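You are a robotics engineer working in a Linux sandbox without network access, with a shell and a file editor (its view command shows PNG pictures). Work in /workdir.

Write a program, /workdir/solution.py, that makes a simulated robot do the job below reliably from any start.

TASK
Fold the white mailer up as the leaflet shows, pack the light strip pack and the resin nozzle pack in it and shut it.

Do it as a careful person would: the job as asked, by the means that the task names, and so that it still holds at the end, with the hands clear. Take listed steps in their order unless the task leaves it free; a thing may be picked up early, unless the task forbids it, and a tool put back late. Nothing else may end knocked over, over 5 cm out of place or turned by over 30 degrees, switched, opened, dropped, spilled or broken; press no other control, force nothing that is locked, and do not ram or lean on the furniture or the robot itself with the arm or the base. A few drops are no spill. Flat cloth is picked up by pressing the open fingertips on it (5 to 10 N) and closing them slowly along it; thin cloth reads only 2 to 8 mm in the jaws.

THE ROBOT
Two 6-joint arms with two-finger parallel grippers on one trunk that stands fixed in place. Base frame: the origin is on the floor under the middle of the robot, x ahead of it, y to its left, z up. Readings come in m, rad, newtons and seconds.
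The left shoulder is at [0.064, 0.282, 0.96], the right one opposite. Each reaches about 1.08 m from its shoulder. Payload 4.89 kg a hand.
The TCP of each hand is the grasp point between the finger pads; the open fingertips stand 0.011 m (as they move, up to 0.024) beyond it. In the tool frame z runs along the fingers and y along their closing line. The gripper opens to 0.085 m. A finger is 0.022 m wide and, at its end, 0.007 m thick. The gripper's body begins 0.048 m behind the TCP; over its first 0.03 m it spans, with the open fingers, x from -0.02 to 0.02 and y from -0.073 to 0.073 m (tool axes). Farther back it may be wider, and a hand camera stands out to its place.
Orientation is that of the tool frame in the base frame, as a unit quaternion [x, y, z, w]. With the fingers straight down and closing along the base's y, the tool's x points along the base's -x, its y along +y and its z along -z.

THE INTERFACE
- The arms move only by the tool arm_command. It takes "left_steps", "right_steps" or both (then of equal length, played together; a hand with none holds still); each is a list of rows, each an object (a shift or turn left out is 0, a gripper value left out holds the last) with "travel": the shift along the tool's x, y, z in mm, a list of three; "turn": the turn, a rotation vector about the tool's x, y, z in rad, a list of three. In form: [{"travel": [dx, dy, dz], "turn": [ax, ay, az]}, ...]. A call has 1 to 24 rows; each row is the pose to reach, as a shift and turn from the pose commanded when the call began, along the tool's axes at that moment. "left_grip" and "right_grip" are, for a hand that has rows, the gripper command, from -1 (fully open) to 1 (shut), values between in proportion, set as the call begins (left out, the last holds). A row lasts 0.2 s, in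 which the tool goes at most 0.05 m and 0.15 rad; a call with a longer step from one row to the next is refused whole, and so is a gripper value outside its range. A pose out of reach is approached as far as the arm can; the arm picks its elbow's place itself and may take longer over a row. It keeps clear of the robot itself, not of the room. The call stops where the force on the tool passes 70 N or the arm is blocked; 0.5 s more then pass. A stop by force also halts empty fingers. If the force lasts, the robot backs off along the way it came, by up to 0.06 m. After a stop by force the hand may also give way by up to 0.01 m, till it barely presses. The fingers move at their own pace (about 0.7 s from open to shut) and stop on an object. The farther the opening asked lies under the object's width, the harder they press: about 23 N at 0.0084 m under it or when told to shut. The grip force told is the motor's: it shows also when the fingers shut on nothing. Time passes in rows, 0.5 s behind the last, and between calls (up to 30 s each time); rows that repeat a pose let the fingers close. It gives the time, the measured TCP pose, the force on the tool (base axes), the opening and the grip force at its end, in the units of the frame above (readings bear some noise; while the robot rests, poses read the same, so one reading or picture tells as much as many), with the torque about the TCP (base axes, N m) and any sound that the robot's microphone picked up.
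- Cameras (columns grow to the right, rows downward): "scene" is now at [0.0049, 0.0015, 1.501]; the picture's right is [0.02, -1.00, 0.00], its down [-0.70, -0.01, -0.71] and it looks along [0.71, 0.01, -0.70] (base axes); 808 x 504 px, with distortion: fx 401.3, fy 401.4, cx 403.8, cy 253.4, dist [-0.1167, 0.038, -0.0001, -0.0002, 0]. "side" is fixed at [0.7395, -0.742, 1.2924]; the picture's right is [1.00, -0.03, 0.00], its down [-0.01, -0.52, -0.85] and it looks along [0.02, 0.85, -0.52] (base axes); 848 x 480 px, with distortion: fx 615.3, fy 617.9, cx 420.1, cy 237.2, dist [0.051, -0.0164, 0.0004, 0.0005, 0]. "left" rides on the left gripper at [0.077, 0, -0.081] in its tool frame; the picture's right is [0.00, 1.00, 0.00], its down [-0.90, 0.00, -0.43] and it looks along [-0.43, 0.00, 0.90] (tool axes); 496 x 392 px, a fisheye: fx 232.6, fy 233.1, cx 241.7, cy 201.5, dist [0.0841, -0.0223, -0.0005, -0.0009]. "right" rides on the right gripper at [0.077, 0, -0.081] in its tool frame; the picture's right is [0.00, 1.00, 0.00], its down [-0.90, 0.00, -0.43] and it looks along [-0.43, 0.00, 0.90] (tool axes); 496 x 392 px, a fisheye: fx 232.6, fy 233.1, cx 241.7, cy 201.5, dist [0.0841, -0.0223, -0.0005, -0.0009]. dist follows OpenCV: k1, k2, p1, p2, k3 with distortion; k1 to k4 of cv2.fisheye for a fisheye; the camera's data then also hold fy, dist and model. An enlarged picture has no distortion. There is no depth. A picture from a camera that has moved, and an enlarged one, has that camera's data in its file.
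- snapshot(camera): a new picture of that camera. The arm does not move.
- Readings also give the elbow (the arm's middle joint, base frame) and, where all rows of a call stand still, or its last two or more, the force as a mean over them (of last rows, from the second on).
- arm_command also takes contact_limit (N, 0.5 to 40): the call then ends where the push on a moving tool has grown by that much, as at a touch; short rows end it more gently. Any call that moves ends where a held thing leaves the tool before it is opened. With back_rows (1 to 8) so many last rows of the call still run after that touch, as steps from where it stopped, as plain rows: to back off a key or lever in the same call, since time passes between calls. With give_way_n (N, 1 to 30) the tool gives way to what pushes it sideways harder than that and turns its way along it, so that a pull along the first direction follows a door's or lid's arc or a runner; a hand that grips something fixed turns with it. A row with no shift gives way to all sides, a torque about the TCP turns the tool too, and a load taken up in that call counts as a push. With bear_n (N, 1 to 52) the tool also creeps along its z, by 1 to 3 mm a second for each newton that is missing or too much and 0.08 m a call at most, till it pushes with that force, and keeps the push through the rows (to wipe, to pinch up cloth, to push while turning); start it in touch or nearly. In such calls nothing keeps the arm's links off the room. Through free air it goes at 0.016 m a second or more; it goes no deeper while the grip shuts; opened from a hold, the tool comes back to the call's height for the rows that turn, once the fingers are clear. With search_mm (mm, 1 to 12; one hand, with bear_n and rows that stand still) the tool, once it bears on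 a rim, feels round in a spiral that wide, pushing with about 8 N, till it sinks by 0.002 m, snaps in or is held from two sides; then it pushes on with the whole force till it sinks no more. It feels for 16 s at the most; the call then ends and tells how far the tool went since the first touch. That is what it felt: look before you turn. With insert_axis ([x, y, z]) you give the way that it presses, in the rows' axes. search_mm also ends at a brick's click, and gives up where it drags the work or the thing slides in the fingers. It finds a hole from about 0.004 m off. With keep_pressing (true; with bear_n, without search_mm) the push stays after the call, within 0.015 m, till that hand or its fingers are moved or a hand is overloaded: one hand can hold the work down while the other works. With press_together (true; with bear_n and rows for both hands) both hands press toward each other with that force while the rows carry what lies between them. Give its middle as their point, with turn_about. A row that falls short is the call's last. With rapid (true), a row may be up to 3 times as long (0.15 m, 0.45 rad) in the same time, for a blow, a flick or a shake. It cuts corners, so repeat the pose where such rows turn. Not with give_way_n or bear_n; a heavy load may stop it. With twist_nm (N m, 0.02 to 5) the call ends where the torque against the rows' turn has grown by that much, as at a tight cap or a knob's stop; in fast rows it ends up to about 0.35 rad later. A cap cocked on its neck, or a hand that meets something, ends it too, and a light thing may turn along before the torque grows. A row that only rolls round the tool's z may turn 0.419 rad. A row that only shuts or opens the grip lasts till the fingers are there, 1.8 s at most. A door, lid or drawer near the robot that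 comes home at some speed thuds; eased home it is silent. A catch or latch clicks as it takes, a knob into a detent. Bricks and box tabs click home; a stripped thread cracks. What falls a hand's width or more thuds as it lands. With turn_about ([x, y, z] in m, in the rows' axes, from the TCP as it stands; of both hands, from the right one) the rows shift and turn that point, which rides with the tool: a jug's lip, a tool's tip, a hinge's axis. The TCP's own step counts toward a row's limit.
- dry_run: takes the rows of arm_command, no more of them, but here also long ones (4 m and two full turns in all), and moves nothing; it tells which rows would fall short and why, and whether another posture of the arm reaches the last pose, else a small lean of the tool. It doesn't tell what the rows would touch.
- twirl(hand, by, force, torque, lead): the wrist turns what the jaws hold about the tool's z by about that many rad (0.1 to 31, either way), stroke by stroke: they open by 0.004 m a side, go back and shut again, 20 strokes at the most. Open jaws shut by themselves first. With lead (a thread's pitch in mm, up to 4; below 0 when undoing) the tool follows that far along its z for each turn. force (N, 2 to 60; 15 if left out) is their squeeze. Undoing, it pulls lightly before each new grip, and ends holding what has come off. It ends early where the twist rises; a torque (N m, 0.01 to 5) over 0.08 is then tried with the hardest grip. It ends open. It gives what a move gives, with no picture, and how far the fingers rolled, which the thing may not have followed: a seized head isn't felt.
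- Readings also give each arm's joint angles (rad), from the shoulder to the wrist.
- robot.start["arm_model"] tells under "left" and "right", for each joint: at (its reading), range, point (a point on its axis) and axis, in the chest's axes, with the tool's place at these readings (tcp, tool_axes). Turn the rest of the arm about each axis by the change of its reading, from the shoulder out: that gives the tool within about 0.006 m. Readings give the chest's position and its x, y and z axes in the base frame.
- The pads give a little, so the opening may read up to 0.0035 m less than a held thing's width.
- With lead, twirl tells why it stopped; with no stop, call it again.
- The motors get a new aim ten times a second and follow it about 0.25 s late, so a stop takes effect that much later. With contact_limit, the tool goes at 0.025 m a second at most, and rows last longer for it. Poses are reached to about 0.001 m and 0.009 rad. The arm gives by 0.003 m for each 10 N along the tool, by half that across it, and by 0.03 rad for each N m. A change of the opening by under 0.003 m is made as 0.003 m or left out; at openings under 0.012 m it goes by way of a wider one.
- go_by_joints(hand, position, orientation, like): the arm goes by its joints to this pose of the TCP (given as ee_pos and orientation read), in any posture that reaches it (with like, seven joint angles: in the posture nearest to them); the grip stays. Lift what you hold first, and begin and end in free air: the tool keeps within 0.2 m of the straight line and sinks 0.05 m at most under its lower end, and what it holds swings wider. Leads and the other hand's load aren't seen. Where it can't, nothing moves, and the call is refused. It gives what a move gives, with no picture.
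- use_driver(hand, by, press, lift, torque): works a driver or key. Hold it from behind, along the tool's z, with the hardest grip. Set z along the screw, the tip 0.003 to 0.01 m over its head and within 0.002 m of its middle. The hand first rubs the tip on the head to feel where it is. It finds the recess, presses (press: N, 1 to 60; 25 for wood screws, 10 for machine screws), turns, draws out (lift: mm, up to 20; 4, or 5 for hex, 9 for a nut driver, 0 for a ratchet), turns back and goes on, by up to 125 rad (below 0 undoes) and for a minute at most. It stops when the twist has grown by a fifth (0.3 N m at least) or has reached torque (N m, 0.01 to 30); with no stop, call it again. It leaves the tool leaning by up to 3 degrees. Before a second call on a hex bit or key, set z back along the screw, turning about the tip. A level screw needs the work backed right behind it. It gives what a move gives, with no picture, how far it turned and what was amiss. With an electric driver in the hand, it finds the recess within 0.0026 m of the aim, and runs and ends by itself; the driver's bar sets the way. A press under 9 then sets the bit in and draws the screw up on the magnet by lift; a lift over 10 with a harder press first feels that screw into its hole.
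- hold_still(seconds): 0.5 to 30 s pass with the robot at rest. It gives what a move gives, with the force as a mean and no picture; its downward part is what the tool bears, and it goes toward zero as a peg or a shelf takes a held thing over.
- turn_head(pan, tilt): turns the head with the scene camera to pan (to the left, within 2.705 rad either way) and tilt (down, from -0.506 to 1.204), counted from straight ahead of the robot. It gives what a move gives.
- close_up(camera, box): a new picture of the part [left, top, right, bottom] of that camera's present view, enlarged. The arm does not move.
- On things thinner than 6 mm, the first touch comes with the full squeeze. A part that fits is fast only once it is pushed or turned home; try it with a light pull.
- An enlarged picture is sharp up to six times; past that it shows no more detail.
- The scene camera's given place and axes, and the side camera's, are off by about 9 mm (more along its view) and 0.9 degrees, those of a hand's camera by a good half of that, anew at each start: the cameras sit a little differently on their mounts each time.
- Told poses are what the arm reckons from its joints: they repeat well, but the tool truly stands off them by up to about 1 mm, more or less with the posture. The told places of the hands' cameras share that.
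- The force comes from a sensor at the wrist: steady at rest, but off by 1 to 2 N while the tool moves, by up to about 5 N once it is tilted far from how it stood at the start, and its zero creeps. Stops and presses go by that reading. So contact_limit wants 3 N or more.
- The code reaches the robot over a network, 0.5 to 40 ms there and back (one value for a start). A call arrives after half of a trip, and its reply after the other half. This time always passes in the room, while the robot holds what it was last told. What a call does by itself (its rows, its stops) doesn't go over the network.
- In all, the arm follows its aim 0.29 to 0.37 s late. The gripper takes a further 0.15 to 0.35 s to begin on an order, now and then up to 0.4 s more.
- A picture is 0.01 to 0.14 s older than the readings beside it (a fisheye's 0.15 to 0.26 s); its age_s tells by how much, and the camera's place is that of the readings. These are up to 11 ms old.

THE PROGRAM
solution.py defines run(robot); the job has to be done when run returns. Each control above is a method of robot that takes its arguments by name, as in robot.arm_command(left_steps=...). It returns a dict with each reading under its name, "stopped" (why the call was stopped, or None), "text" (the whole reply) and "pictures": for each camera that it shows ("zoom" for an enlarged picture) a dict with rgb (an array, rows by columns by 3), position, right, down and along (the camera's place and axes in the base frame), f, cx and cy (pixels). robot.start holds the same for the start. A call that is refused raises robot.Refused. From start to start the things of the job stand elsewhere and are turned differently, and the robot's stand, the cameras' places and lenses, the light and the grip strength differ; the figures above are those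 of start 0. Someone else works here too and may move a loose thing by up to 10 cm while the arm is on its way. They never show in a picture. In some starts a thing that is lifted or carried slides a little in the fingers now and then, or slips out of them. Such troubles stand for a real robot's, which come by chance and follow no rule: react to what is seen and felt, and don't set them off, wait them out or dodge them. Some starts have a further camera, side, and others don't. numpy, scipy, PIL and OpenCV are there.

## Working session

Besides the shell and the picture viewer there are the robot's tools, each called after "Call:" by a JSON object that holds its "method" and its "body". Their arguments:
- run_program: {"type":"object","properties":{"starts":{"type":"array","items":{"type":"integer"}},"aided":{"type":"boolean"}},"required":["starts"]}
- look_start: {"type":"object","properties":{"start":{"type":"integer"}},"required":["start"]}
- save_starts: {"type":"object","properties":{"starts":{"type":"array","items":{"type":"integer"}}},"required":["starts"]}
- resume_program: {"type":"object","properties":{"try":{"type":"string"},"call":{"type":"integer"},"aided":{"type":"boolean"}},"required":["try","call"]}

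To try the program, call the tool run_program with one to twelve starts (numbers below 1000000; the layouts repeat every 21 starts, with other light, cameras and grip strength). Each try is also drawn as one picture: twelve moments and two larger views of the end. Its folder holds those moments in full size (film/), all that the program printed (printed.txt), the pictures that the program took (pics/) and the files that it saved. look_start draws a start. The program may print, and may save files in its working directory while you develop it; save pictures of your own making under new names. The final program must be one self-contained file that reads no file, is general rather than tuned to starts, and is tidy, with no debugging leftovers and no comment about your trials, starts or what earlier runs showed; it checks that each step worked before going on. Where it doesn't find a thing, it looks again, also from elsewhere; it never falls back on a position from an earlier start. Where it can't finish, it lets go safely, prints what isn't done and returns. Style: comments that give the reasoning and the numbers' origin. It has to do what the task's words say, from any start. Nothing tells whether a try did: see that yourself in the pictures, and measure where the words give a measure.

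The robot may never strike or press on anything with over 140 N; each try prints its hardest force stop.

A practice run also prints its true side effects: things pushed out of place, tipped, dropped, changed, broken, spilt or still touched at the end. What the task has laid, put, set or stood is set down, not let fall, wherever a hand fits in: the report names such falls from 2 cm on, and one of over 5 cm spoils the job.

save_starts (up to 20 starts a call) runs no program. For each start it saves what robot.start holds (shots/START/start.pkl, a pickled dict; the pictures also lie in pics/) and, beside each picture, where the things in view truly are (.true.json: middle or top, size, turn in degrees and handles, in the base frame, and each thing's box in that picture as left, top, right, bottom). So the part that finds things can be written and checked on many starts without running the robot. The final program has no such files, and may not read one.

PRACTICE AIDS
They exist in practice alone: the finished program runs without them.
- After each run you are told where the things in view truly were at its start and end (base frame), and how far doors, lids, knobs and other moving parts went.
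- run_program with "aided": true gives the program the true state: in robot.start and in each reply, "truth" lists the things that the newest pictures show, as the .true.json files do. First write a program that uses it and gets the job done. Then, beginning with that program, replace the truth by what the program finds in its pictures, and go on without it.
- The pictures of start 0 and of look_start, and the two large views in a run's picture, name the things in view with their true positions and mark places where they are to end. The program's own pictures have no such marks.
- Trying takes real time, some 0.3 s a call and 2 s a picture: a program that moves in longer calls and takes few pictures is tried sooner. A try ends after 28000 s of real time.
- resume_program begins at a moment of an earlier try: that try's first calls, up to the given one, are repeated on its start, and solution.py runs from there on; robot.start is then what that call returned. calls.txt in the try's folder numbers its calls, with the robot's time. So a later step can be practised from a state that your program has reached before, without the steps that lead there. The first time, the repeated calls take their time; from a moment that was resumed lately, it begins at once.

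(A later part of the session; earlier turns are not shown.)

Call:
{"method": "run_program", "body": {"starts": [314,62,323,322], "aided": true}}

```text
start 314: the program ran to its end; ended at 1688 s after 708 calls; force stops 0; side effects: none; picture: runs/100_start314/film.png
truly, at the start (base frame, m): white mailer middle [0.562, 0.62, 0.731], turned 3.0 degrees; light strip pack middle [0.7, 0.292, 0.738], turned -156.0 degrees; white mailer inside top [0.562, 0.624, 0.733], turned 3.0 degrees; resin nozzle pack middle [0.764, 0.414, 0.738], turned -177.0 degrees; white mailer left front ear middle [0.458, 0.532, 0.731], turned to -0.0 degrees (shut 90.0, open 0.0); white mailer left wall top middle [0.412, 0.612, 0.731], turned to 0.0 degrees (shut 90.0, open 0.0); white mailer left inner wall middle [0.379, 0.61, 0.731], turned to 0.0 degrees (shut 90.0, open 0.0); white mailer left outer wall middle [0.444, 0.614, 0.731], turned to -0.0 degrees (shut 90.0, open 0.0); white mailer front wall middle [0.566, 0.537, 0.731], turned to 0.0 degrees (shut 90.0, open 0.0); water bottle cap middle [0.75, -0.17, 1.051], turned -135.0 degrees; water bottle middle [0.75, -0.17, 0.976], turned -135.0 degrees; white mailer left back ear middle [0.45, 0.696, 0.731], turned to 0.0 degrees (shut 90.0, open 0.0); white mailer right front ear middle [0.675, 0.543, 0.731], turned to -0.0 degrees (shut 90.0, open 0.0); white mailer back wall middle [0.558, 0.703, 0.731], turned to -0.0 degrees (shut 90.0, open 0.0)
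truly, at the end (base frame, m): white mailer middle [0.637, 0.399, 0.731], turned -76.0 degrees; light strip pack middle [0.624, 0.445, 0.741], turned -166.0 degrees; white mailer inside top [0.641, 0.4, 0.733], turned -76.0 degrees; resin nozzle pack middle [0.643, 0.381, 0.741], turned -167.0 degrees; water bottle middle [0.75, -0.17, 0.976], turned -135.0 degrees; water bottle cap middle [0.75, -0.17, 1.051], turned -135.0 degrees; blue polish bottle middle [-0.039, 1.057, 0.767], turned -45.0 degrees; hull grey paint jar middle [0.644, -0.318, 0.69], turned -60.0 degrees; yellow paint jar middle [0.7, -0.233, 0.69], turned -60.0 degrees; rinsing glass middle [0.849, -0.269, 0.938], turned -135.0 degrees; paint drawer middle [0.761, -0.238, 0.698], slid to 0.0 (shut 0.0, open 0.33); duster middle [0.262, 0.991, 0.746], its own corners [[0.156, 1.033, 0.733], [0.266, 1.058, 0.733], [0.288, 0.884, 0.733], [0.282, 1.006, 0.747]], 27% lying open
truly, parts that move: white mailer left front ear turns from 90 (shut) to 0 (open) degrees: -0 at the start, -16.5 to 145.7 on the way, 89.5 at the end; white mailer left wall top turns from 90 (shut) to 0 (open) degrees: 0 at the start, -0.1 to 99.5 on the way, 90.7 at the end; white mailer left inner wall turns from 90 (shut) to 0 (open) degrees: 0 at the start, 0 to 108.9 on the way, 88.6 at the end; white mailer left outer wall turns from 90 (shut) to 0 (open) degrees: -0 at the start, -0 to 90.4 on the way, 89.5 at the end; white mailer front wall turns from 90 (shut) to 0 (open) degrees: 0 at the start, 0 to 142.2 on the way, 90.6 at the end; white mailer left back ear turns from 90 (shut) to 0 (open) degrees: 0 at the start, -16.4 to 146.4 on the way, 89.5 at the end; white mailer right front ear turns from 90 (shut) to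 0 (open) degrees: -0 at the start, -16.5 to 147.2 on the way, 89.5 at the end; white mailer back wall turns from 90 (shut) to 0 (open) degrees: -0 at the start, -0 to 143.5 on the way, 91.2 at the end
While trying to shut the lid: the lid is not shut.
While trying to shut the lid: the lid is not shut.
While trying to shut the lid: the lid is not shut.
While trying to shut the lid: the lid is not shut.
Not done: shut the lid

start 62: the program ran to its end; ended at 1655 s after 709 calls; force stops 1, the hardest at 70 N; side effects: none; picture: runs/100_start62/film.png
truly, at the start (base frame, m): white mailer middle [0.562, 0.62, 0.731], turned 3.0 degrees; light strip pack middle [0.7, 0.292, 0.738], turned -156.0 degrees; white mailer inside top [0.562, 0.624, 0.733], turned 3.0 degrees; resin nozzle pack middle [0.764, 0.414, 0.738], turned -177.0 degrees; water bottle cap middle [0.75, -0.17, 1.051], turned -135.0 degrees; water bottle middle [0.75, -0.17, 0.976], turned -135.0 degrees; white mailer left front ear middle [0.458, 0.532, 0.731], turned to -0.0 degrees (shut 90.0, open 0.0); white mailer left outer wall middle [0.445, 0.614, 0.731], turned to -0.0 degrees (shut 90.0, open 0.0); white mailer front wall middle [0.567, 0.536, 0.731], turned to 0.0 degrees (shut 90.0, open 0.0); white mailer left wall top middle [0.412, 0.612, 0.731], turned to 0.0 degrees (shut 90.0, open 0.0); white mailer left inner wall middle [0.38, 0.61, 0.731], turned to 0.0 degrees (shut 90.0, open 0.0); white mailer left back ear middle [0.45, 0.696, 0.731], turned to 0.0 degrees (shut 90.0, open 0.0); white mailer back wall middle [0.558, 0.703, 0.731], turned to -0.0 degrees (shut 90.0, open 0.0); white mailer right front ear middle [0.675, 0.543, 0.731],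 turned to -0.0 degrees (shut 90.0, open 0.0); white mailer right outer wall middle [0.68, 0.625, 0.731], turned to -0.0 degrees (shut 90.0, open 0.0); white mailer left lid wing middle [0.456, 0.78, 0.731], turned to 0.0 degrees (shut 90.0, open 0.0)
truly, at the end (base frame, m): white mailer middle [0.647, 0.404, 0.731], turned -75.0 degrees; light strip pack middle [0.634, 0.449, 0.741], turned -164.0 degrees; white mailer inside top [0.651, 0.405, 0.733], turned -75.0 degrees; resin nozzle pack middle [0.653, 0.385, 0.741], turned -165.0 degrees; water bottle middle [0.75, -0.17, 0.976], turned -135.0 degrees; water bottle cap middle [0.75, -0.17, 1.051], turned -135.0 degrees; blue polish bottle middle [-0.039, 1.057, 0.767], turned -45.0 degrees; hull grey paint jar cap middle [0.643, -0.318, 0.707], turned -60.0 degrees; hull grey paint jar middle [0.643, -0.318, 0.69], turned -60.0 degrees; yellow paint jar middle [0.7, -0.233, 0.69], turned -60.0 degrees; rinsing glass middle [0.849, -0.269, 0.938], turned -135.0 degrees; paint drawer middle [0.761, -0.238, 0.698], slid to 0.0 (shut 0.0, open 0.33); duster middle [0.262, 0.991, 0.746], its own corners [[0.156, 1.033, 0.733], [0.266, 1.058, 0.733], [0.288, 0.884, 0.733], [0.282, 1.006, 0.747]], 27% lying open; blue paint jar cap middle [0.785, -0.177, 0.707], turned -60.0 degrees
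truly, parts that move: white mailer left front ear turns from 90 (shut) to 0 (open) degrees: -0 at the start, -17.6 to 145.3 on the way, 89.5 at the end; white mailer left outer wall turns from 90 (shut) to 0 (open) degrees: -0 at the start, -0 to 90.4 on the way, 89.5 at the end; white mailer front wall turns from 90 (shut) to 0 (open) degrees: 0 at the start, 0 to 142.6 on the way, 89.4 at the end; white mailer left wall top turns from 90 (shut) to 0 (open) degrees: 0 at the start, -0.1 to 99.5 on the way, 90.5 at the end; white mailer left inner wall turns from 90 (shut) to 0 (open) degrees: 0 at the start, 0 to 109.6 on the way, 88.8 at the end; white mailer left back ear turns from 90 (shut) to 0 (open) degrees: 0 at the start, -16.3 to 145.6 on the way, 89.5 at the end; white mailer back wall turns from 90 (shut) to 0 (open) degrees: -0 at the start, -0 to 143.5 on the way, 91 at the end; white mailer right front ear turns from 90 (shut) to 0 (open) degrees: -0 at the start, -17.6 to 147.6 on the way, 89.5 at the end
While trying to fold the front and back walls: a hand was stopped (stopped in row 7 (left hand): the force on the tool passed its limit at 70 N (the readings are from after the stop); the commanded pose is now the measured one).
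While trying to shut the lid: the lid is not shut.
The mailer is folded, packed and shut.

start 323: the program ran to its end; ended at 1277 s after 574 calls; force stops 0; side effects: none; picture: runs/100_start323/film.png
truly, at the start (base frame, m): white mailer middle [0.821, 0.107, 0.732], turned 67.0 degrees; light strip pack middle [0.869, -0.229, 0.738], turned 62.0 degrees; white mailer inside top [0.817, 0.109, 0.734], turned 67.0 degrees; resin nozzle pack middle [0.707, -0.334, 0.738], turned -102.0 degrees; white mailer lid middle [0.668, 0.172, 0.733], turned to 0.0 degrees (shut 90.0, open 0.0); white mailer tuck flap middle [0.596, 0.202, 0.733], turned to -0.0 degrees (shut 90.0, open 0.0); white mailer back wall middle [0.743, 0.14, 0.733], turned to 0.0 degrees (shut 90.0, open 0.0); white mailer left lid wing middle [0.629, 0.081, 0.732], turned to -0.0 degrees (shut 90.0, open 0.0); white mailer right lid wing middle [0.706, 0.263, 0.733], turned to 0.0 degrees (shut 90.0, open 0.0); white mailer left back ear middle [0.703, 0.039, 0.732], turned to 0.0 degrees (shut 90.0, open 0.0); white mailer right back ear middle [0.787, 0.239, 0.733], turned to -0.0 degrees (shut 90.0, open 0.0); white mailer left outer wall middle [0.775, -0.001, 0.732], turned to 0.2 degrees (shut 90.0, open 0.0); white mailer right outer wall middle [0.866, 0.216, 0.733], turned to 0.0 degrees (shut 90.0, open 0.0); white mailer left wall top middle [0.762, -0.032, 0.732], turned to 0.0 degrees (shut 90.0, open 0.0); white mailer right wall top middle [0.879, 0.246, 0.733], turned to 0.0 degrees (shut 90.0, open 0.0); white mailer left inner wall middle [0.749, -0.061, 0.732], turned to 0.0 degrees (shut 90.0, open 0.0)
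truly, at the end (base frame, m): white mailer middle [0.667, 0.043, 0.731], turned -88.0 degrees; light strip pack middle [0.668, -0.003, 0.741], turned 2.0 degrees; white mailer inside top [0.671, 0.043, 0.733], turned -88.0 degrees; resin nozzle pack middle [0.667, 0.063, 0.741], turned -177.0 degrees; water bottle middle [0.36, -0.7, 0.976], turned 180.0 degrees; blue polish bottle middle [0.67, 0.725, 0.767], turned -90.0 degrees; rinsing glass middle [0.36, -0.84, 0.938], turned 180.0 degrees; white paint jar middle [0.48, -0.71, 0.69], turned -105.0 degrees; paint drawer middle [0.32, -0.757, 0.698], slid to 0.0 (shut 0.0, open 0.33); duster middle [0.836, 0.465, 0.746], its own corners [[0.791, 0.57, 0.733], [0.886, 0.509, 0.733], [0.779, 0.371, 0.733], [0.861, 0.462, 0.747]], 27% lying open
truly, parts that move: white mailer lid turns from 90 (shut) to 0 (open) degrees: 0 at the start, -25.8 to 91.5 on the way, 91.5 at the end; white mailer tuck flap turns from 90 (shut) to 0 (open) degrees: -0 at the start, -0 to 113.3 on the way, 88 at the end; white mailer back wall turns from 90 (shut) to 0 (open) degrees: 0 at the start, 0 to 143 on the way, 91 at the end; white mailer left lid wing turns from 90 (shut) to 0 (open) degrees: -0 at the start, -0 to 152.7 on the way, 91.1 at the end; white mailer right lid wing turns from 90 (shut) to 0 (open) degrees: 0 at the start, 0 to 156 on the way, 92.2 at the end; white mailer left back ear turns from 90 (shut) to 0 (open) degrees: 0 at the start, -14.4 to 146.4 on the way, 89.5 at the end; white mailer right back ear turns from 90 (shut) to 0 (open) degrees: -0 at the start, -14.4 to 147.8 on the way, 89.5 at the end; white mailer left outer wall turns from 90 (shut) to 0 (open) degrees: 0.2 at the start, 0 to 91.9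 on the way, 89.5 at the end
While trying to shut the lid: the lid is not shut.
The mailer is folded, packed and shut.

start 322: the program ran to its end; ended at 1484 s after 683 calls; force stops 0; side effects: none; picture: runs/100_start322/film.png
truly, at the start (base frame, m): white mailer middle [0.8, -0.012, 0.731], turned 42.0 degrees; light strip pack middle [0.81, -0.276, 0.738], turned 71.0 degrees; white mailer inside top [0.798, -0.009, 0.733], turned 42.0 degrees; resin nozzle pack middle [0.986, -0.298, 0.738], turned 64.0 degrees; white mailer tuck flap middle [0.637, 0.168, 0.731], turned to -0.0 degrees (shut 90.0, open 0.0); white mailer lid middle [0.689, 0.11, 0.731], turned to -0.0 degrees (shut 90.0, open 0.0); white mailer right lid wing middle [0.762, 0.177, 0.731], turned to 0.0 degrees (shut 90.0, open 0.0); white mailer left lid wing middle [0.616, 0.045, 0.731], turned to 0.0 degrees (shut 90.0, open 0.0); white mailer back wall middle [0.744, 0.05, 0.731], turned to -0.0 degrees (shut 90.0, open 0.0); white mailer right back ear middle [0.826, 0.121, 0.731], turned to 0.0 degrees (shut 90.0, open 0.0); white mailer left back ear middle [0.665, -0.024, 0.731], turned to 0.0 degrees (shut 90.0, open 0.0); white mailer right outer wall middle [0.888, 0.067, 0.731], turned to -0.0 degrees (shut 90.0, open 0.0); white mailer right wall top middle [0.912, 0.089, 0.731], turned to 0.0 degrees (shut 90.0, open 0.0); white mailer left outer wall middle [0.713, -0.091, 0.731], turned to -0.0 degrees (shut 90.0, open 0.0); white mailer left inner wall middle [0.664, -0.135, 0.731], turned to 0.0 degrees (shut 90.0, open 0.0); white mailer right inner wall middle [0.936, 0.11, 0.731], turned to 0.0 degrees (shut 90.0, open 0.0)
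truly, at the end (base frame, m): white mailer middle [0.76, 0.018, 0.731], turned -87.0 degrees; light strip pack middle [0.764, -0.03, 0.741], turned 4.0 degrees; white mailer inside top [0.764, 0.019, 0.733], turned -87.0 degrees; resin nozzle pack middle [0.756, 0.043, 0.741], turned 4.0 degrees; water bottle middle [0.36, -0.7, 0.976], turned 180.0 degrees; rinsing glass middle [0.36, -0.84, 0.938], turned 180.0 degrees; blue polish bottle middle [0.67, 0.725, 0.767], turned -90.0 degrees; white paint jar middle [0.48, -0.71, 0.69], turned -105.0 degrees; paint drawer middle [0.32, -0.757, 0.698], slid to 0.0 (shut 0.0, open 0.33); duster middle [0.836, 0.465, 0.746], its own corners [[0.791, 0.57, 0.733], [0.886, 0.509, 0.733], [0.779, 0.371, 0.733], [0.861, 0.462, 0.747]], 27% lying open
truly, parts that move: white mailer tuck flap turns from 90 (shut) to 0 (open) degrees: -0 at the start, -0 to 110.1 on the way, 52.1 at the end; white mailer lid turns from 90 (shut) to 0 (open) degrees: -0 at the start, -23.9 to 86.4 on the way, 53.4 at the end; white mailer right lid wing turns from 90 (shut) to 0 (open) degrees: 0 at the start, 0 to 153.9 on the way, 91.6 at the end; white mailer left lid wing turns from 90 (shut) to 0 (open) degrees: 0 at the start, 0 to 149.1 on the way, 88.9 at the end; white mailer back wall turns from 90 (shut) to 0 (open) degrees: -0 at the start, -0 to 143.5 on the way, 90.8 at the end; white mailer right back ear turns from 90 (shut) to 0 (open) degrees: 0 at the start, -16.3 to 145 on the way, 89.5 at the end; white mailer left back ear turns from 90 (shut) to 0 (open) degrees: 0 at the start, -16.3 to 145.4 on the way, 89.5 at the end; white mailer right outer wall turns from 90 (shut) to 0 (open) degrees: -0 at the start, -0 to 90.4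 on the way, 89.5 at the end
While trying to pack the resin nozzle pack: a hand was stopped (stopped in row 10 (right hand): the held thing left the tool; the commanded pose is now the measured one).
While trying to shut the lid: the lid is not shut.
While trying to shut the lid: the lid is not shut.
While trying to shut the lid: the lid is not shut.
While trying to shut the lid: the lid is not shut.
Not done: shut the lid
```

```bash
cd /workdir; for r in 100_start314 100_start62 100_start323 100_start322; do echo "#### $r"; grep -E "calibrated" runs/$r/full.log | cut -c1-60; sed -n '/== shut the lid/,$p' runs/$r/full.log | grep -v felt | sed 's/  */ /g' | cut -c1-150 | head -42; done
```

```text
#### 100_start314
  calibrated [561.6 620.3 732.6   2.9] [-0.33, 0.14, -0.19, 
  calibrated [391.4 548.2 730.5 -46.2] [-0.32, -0.1, 0.12, 3
== shut the lid #588 t=1382 real 2197 
 look #590 0.81 moved [0 0] -0.0 | box [3 2 0] 1 t0 | lid:-1/nan tuck:-1/nan
 goal [ 102. -508.] -30 [ 22.3 -165. ]
 look #593 0.88 moved [0 0] 0.0 | box [3 2 0] 1 t0 lid=-4 | 
 look #601 0.82 moved [ 1 -3] -0.7 | box [2 2 0] 1 t0 | 
 station [ 98.8 -507.7] -30.7 [ 21. -161.5]
 look #603 0.77 moved [1 0] -0.1 | box [1 2 0] 1 t0 | 
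 look #607 0.79 moved [0 0] -0.0 | box [1 2 0] 1 t0 | 
 look #610 0.78 moved [0 0] 0.0 | box [2 2 0] 1 t0 | tuck:5/1
 look #615 0.78 moved [0 0] 0.0 | box [2 2 0] 1 t0 tuck=5 lid=-1 | lid:2/-1 tuck:7/5
 tuck bent: #617 t=1453 [ 20 72 160] F [-4 0 13] w3 box [2 2 0] 1 t0 tuck=107 lid=-17 back=89
 look #623 0.72 moved [0 0] 0.1 | box [1 2 0] 1 t0 lid=-7 tuck=53 | lid:-4/-7 tuck:52/53
 BAD lid 60: #628 t=1489 [ 0 -25 93] F [-3 -1 4] w36 box [1 2 0] 1 t0 tuck=107 lid=58
 lid home: #636 t=1500 [ 0 -35 67] F [0 0 2] w34 box [1 2 0] 1 t0 lid=86 tuck=50 back=91
 look #643 0.68 moved [ 0 -1] 0.1 | box [1 2 0] 1 t0 | 
 look #645 0.68 moved [ 0 -1] 0.1 | box [1 2 0] 1 t0 | 
 look #647 0.71 moved [ 0 -1] -179.9 | box [-1 -2 0] -179 t0 | 
 lid 209.58032 151.62648
TROUBLE the lid is not shut ['close:1946']
 trouble: #649 t=1532 [-543 331 242] F [0 0 0] w70 box [-1 -2 0] -179 t0 
== shut the lid #653 t=1540 real 2481 
 look #654 0.72 moved [0 0] 0.0 | box [-1 -2 0] -179 t0 | lid:89/nan tuck:70/nan
 lid home: #659 t=1553 [ 0 -36 66] F [1 0 3] w34 box [-1 -2 0] -179 t0 tuck=53
 look #666 0.71 moved [0 3] -0.5 | box [-1 -2 0] -180 t0 | 
 lid 209.5013 151.29448
TROUBLE the lid is not shut ['close:1946']
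 trouble: #668 t=1584 [-545 323 248] F [0 1 1] w85 box [-1 -2 0] -180 t0 
== shut the lid #672 t=1591 real 2548 
 look #673 0.71 moved [0 0] 0.0 | box [-1 -2 0] -180 t0 | lid:89/nan tuck:70/nan
 lid home: #678 t=1603 [ 0 -36 66] F [0 0 3] w34 box [-1 -2 0] -180 t0 
 look #685 0.70 moved [0 3] -0.5 | box [-2 -3 0] -179 t0 | 
 lid 210.08995 152.12814
TROUBLE the lid is not shut ['close:1946']
 trouble: #687 t=1634 [-548 316 248] F [0 1 0] w85 box [-2 -3 0] -179 t0 
== shut the lid #690 t=1639 real 2609 
 look #691 0.71 moved [0 0] -0.0 | box [-2 -3 0] -179 t0 | lid:89/nan tuck:44/nan
 lid home: #696 t=1652 [ -1 -35 66] F [ 0 -1 2] w34 box [-1 -2 0] -179 t0 
 look #703 0.70 moved [0 2] 0.1 | box [-2 -2 0] -179 t0 | 
 lid 210.50603 151.8255
TROUBLE the lid is not shut ['close:1946']
 trouble: #705 t=1683 [-547 314 248] F [-1 1 0] w85 box [-2 -2 0] -179 t0 
END #708 real 2670
#### 100_start62
  calibrated [562.1 620.6 733.4   3.2] [-0.16, 0.09, -0.38, 
  calibrated [394.7 547.1 730.9 -43.8] [-0.15, 0.03, -0.24, 
== shut the lid #618 t=1428 real 2276 
 look #620 0.86 moved [0 0] -0.0 | box [3 0 0] 0 t0 | lid:-4/nan tuck:3/nan
 goal [ 102. -508.] -30 [ 22.6 -166.7]
 look #623 0.91 moved [0 0] 0.0 | box [3 0 0] 0 t0 lid=-4 | 
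 look #631 0.85 moved [ 0 -1] -0.0 | box [3 0 0] -0 t0 | 
 station [ 101.4 -507.6] -30.0 [ 22.8 -166.2]
 look #633 0.80 moved [0 0] 0.2 | box [ 3 -1 0] -0 t0 | 
 look #637 0.80 moved [0 0] 0.0 | box [2 0 0] -0 t0 | 
 look #640 0.78 moved [0 0] -0.0 | box [3 0 0] -0 t0 | tuck:7/2
 look #645 0.76 moved [0 0] -0.0 | box [3 0 0] -0 t0 tuck=7 lid=-2 | lid:-2/-2 tuck:7/7
 tuck bent: #647 t=1499 [ 20 71 160] F [-1 5 12] w3 box [3 0 0] -0 t0 tuck=107 lid=-18 back=89
 look #653 0.75 moved [-1 0] 0.1 | box [ 3 -1 0] -0 t0 lid=-8 tuck=54 | lid:-8/-8 tuck:53/54
 BAD lid 60: #658 t=1533 [ 0 -26 94] F [ 0 -2 3] w36 box [ 3 -1 0] -0 t0 tuck=111 lid=56
 lid home: #666 t=1544 [ 0 -36 67] F [1 0 2] w34 box [3 0 0] -0 t0 lid=86 tuck=51 back=91
 look #673 0.75 moved [0 0] 0.1 | box [ 3 -1 0] -0 t0 | 
 lid 199.71829 18.076736
TROUBLE the lid is not shut ['close:1946']
 trouble: #675 t=1576 [ 539 -347 244] F [-1 0 -1] w70 box [ 3 -1 0] -0 t0 
== shut the lid #679 t=1583 real 2572 
 look #680 0.73 moved [0 0] -0.0 | box [ 3 -1 0] -0 t0 | lid:46/nan tuck:78/nan
 station [ 102.6 -506.5] -29.8 [ 22.5 -167.6]
 look #682 0.76 moved [0 0] -0.0 | box [ 3 -1 0] -0 t0 lid=53 tuck=55 | lid:46/53 tuck:78/55
 look #686 0.76 moved [0 0] -0.0 | box [ 4 -1 0] -0 t0 | lid:46/54 tuck:78/55
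 tuck in: #690 t=1608 [ 0 -8 103] F [ 0 -5 3] w61 box [3 0 0] -0 t0 tuck=107 lid=59 back=88
 lid 68: #692 t=1612 [ 0 -30 77] F [-1 -2 1] w34 box [3 1 0] -0 t0 tuck=103 lid=76
 lid home: #699 t=1623 [ 0 -35 60] F [ 1 -2 2] w34 box [3 0 0] -0 t0 lid=92 tuck=88 back=91
 look #706 0.80 moved [-1 0] -0.1 | box [ 3 -1 0] -0 t0 | 
 lid 187.1575 187.58331
 share light strip pack 0.0
 share resin nozzle pack 0.0
END #709 real 2705
#### 100_start323
  calibrated [821.2 107.3 732.7  67.8] [-0.08, 0.07, -0.93, 
  calibrated [610.3  46.8 729.7 -88.3] [-0.3, 0.04, -0.77, -
== shut the lid #499 t=1089 real 1830 
 look #501 0.90 moved [0 0] -0.0 | box [ 0 -1 1] -1 t0 | lid:-4/nan tuck:1/nan
 station [ 74.8 -239. ] 1.8 [43.4 43.4]
 look #503 0.88 moved [0 0] -0.0 | box [ 0 -1 1] -1 t0 lid=-5 tuck=2 | 
 look #507 0.91 moved [0 0] 0.0 | box [ 0 -1 1] -1 t0 | 
 look #509 0.87 moved [0 0] 0.0 | box [ 0 -1 1] -1 t0 | tuck:5/2
 look #514 0.87 moved [0 0] 0.1 | box [ 0 -1 1] -1 t0 tuck=8 lid=-3 | lid:0/-3 tuck:1/8
 tuck bent: #516 t=1128 [ 21 72 159] F [ 2 0 12] w3 box [0 0 1] -1 t0 tuck=108 lid=-19 back=89
 look #522 0.89 moved [0 0] 0.0 | box [0 0 1] -1 t0 back=90 lid=-8 tuck=55 | lid:-7/-8 tuck:57/55
 BAD lid 60: #527 t=1164 [ -1 -25 94] F [-3 -2 2] w36 box [0 0 1] -1 t0 tuck=112 lid=56
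 lid home: #535 t=1177 [ 0 -35 67] F [-1 -1 0] w34 box [0 0 1] -1 t0 lid=86 tuck=52
 look #541 0.70 moved [0 0] 0.0 | box [ 0 -1 1] -1 t0 | 
 lid 199.03752 30.538822
TROUBLE the lid is not shut ['close:1946']
 trouble: #543 t=1205 [ 569 -199 238] F [-1 0 -1] w34 box [ 0 -1 1] -1 t0 
== shut the lid #546 t=1211 real 2066 
 look #547 0.77 moved [-2 0] 0.0 | box [ 2 -1 1] -1 t0 | lid:44/nan tuck:70/nan
 station [ 75.6 -237.3] 2.0 [43.4 43.4]
 look #549 0.77 moved [0 0] -0.0 | box [ 2 -1 1] -1 t0 lid=53 tuck=55 | lid:44/53 tuck:70/55
 look #553 0.75 moved [0 0] 0.0 | box [ 2 -1 1] -1 t0 | lid:44/53 tuck:70/55
 tuck in: #556 t=1233 [ 1 -9 102] F [ 1 -6 1] w61 box [ 2 -1 1] -1 t0 lid=60 tuck=107 back=88
 lid 68: #558 t=1237 [ 1 -31 77] F [-1 -5 0] w34 box [ 2 -1 1] -1 t0 lid=77
 lid home: #565 t=1248 [ 1 -35 60] F [ 1 -2 1] w34 box [3 0 1] -1 t0 lid=92 tuck=88 back=91
 look #571 0.79 moved [1 0] 0.0 | box [2 0 1] -1 t0 | 
 lid 191.48547 186.05927
 share light strip pack 0.0
 share resin nozzle pack 0.0
END #574 real 2183
#### 100_start322
  calibrated [798.7 -12.8 732.7  42.2] [-0.86, 0.26, -0.05, 
  calibrated [611.8  47.  730.  -88.9] [-0.9, 0.59, -0.51, -
== shut the lid #528 t=1139 real 1928 
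 look #530 0.80 moved [0 0] -0.0 | box [0 1 1] -1 t0 | lid:-3/nan tuck:-0/nan
 station [ 73.8 -238.4] 2.4 [43.4 43.4]
 look #532 0.77 moved [0 0] 0.0 | box [0 1 1] -1 t0 lid=-4 tuck=2 | 
 look #536 0.80 moved [1 1] -0.2 | box [0 1 2] -1 t0 | 
 look #538 0.77 moved [2 1] -0.2 | box [0 0 1] -0 t0 Lfe=91 Lbe=91 | tuck:5/1
 look #543 0.87 moved [1 1] 0.4 | box [0 0 1] -1 t0 tuck=7 lid=-2 | lid:-0/-2 tuck:9/7
 tuck bent: #545 t=1179 [ 20 71 160] F [ 4 -2 11] w3 box [0 0 1] -1 t0 tuck=107 lid=-18 back=89
 look #551 0.86 moved [0 0] 0.1 | box [0 0 1] -1 t0 lid=-7 tuck=53 | lid:-7/-7 tuck:56/53
 BAD lid 60: #556 t=1215 [ 0 -26 94] F [-1 -2 3] w35 box [0 0 1] -1 t0 tuck=110 lid=57
 lid home: #563 t=1226 [ 0 -35 67] F [ 1 -1 3] w34 box [4 5 1] 0 t0 lid=86 tuck=49 Lfe=90 back=91
 look #569 0.71 moved [4 4] 0.5 | box [1 1 1] -0 t0 | 
 lid 197.79819 99.43466
TROUBLE the lid is not shut ['close:1946']
 trouble: #571 t=1255 [ 569 -212 237] F [0 0 0] w34 box [1 1 1] -0 t0 
== shut the lid #574 t=1261 real 2163 
 look #575 0.73 moved [0 0] 0.0 | box [1 1 1] -0 t0 | lid:54/nan tuck:42/nan
 station [ 80.7 -245.8] 3.0 [43.4 43.5]
 look #577 0.74 moved [0 0] 0.0 | box [0 1 1] -0 t0 Lbe=90 lid=53 tuck=52 | tuck:42/52 Lout:98/90
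 look #581 0.76 moved [1 1] -0.4 | box [1 0 1] -1 t0 | tuck:42/52 Lout:98/90
 tuck in: #585 t=1284 [ 0 -8 102] F [ 1 -1 0] w60 box [ 8 24 1] -1 t0 tuck=67 lid=59
 lid 68: #587 t=1288 [ 0 -30 77] F [ 2 -1 0] w34 box [ 8 29 1] -1 t0 tuck=65 lid=75
 lid home: #593 t=1298 [ 0 -36 67] F [ 2 -1 4] w34 box [ 8 30 1] -1 t0 tuck=46 front=91 lid=86
 look #599 0.19 moved [1 5] 0.2 | box [ 6 25 1] -1 t0 | 
 look #601 0.73 moved [ 7 29] 0.2 | box [0 1 1] -1 t0 | 
 lid 200.28847 35.544228
TROUBLE the lid is not shut ['close:1946']
 trouble: #603 t=1326 [ 561 -239 235] F [0 0 1] w34 box [0 1 1] -1 t0 
== shut the lid #606 t=1332 real 2254 
 look #607 0.75 moved [0 0] 0.0 | box [0 0 1] -1 t0 | lid:52/nan tuck:50/nan
 station [ 112. -253.2] 2.8 [43.4 43.4]
 look #609 0.75 moved [0 0] 0.0 | box [0 1 1] -1 t0 lid=53 tuck=52 | Lout:98/90
 look #613 0.75 moved [2 2] -0.2 | box [1 0 1] -1 t0 | Lout:98/90
 tuck in: #617 t=1356 [ 0 -7 102] F [ 1 -2 1] w60 box [ 6 23 1] -1 t0 tuck=66 lid=61
 lid 68: #619 t=1360 [ 0 -29 77] F [ 2 -1 1] w34 box [ 7 29 1] -0 t0 lid=74
 lid home: #625 t=1369 [ 0 -35 68] F [ 1 -1 2] w34 box [ 7 29 1] -0 t0 tuck=47 lid=86
 look #631 0.20 moved [-1 6] 0.9 | box [ 8 23 1] -1 t0 | 
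 look #633 0.67 moved [ 5 29] 0.9 | box [2 0 1] -1 t0 | 
 look #635 0.67 moved [ 5 29] 0.9 | box [2 0 1] -1 t0 | 
 lid 201.20581 21.159369
TROUBLE the lid is not shut ['close:1946']
 trouble: #637 t=1398 [ 551 -276 238] F [1 0 1] w34 box [2 0 1] -1 t0 
```

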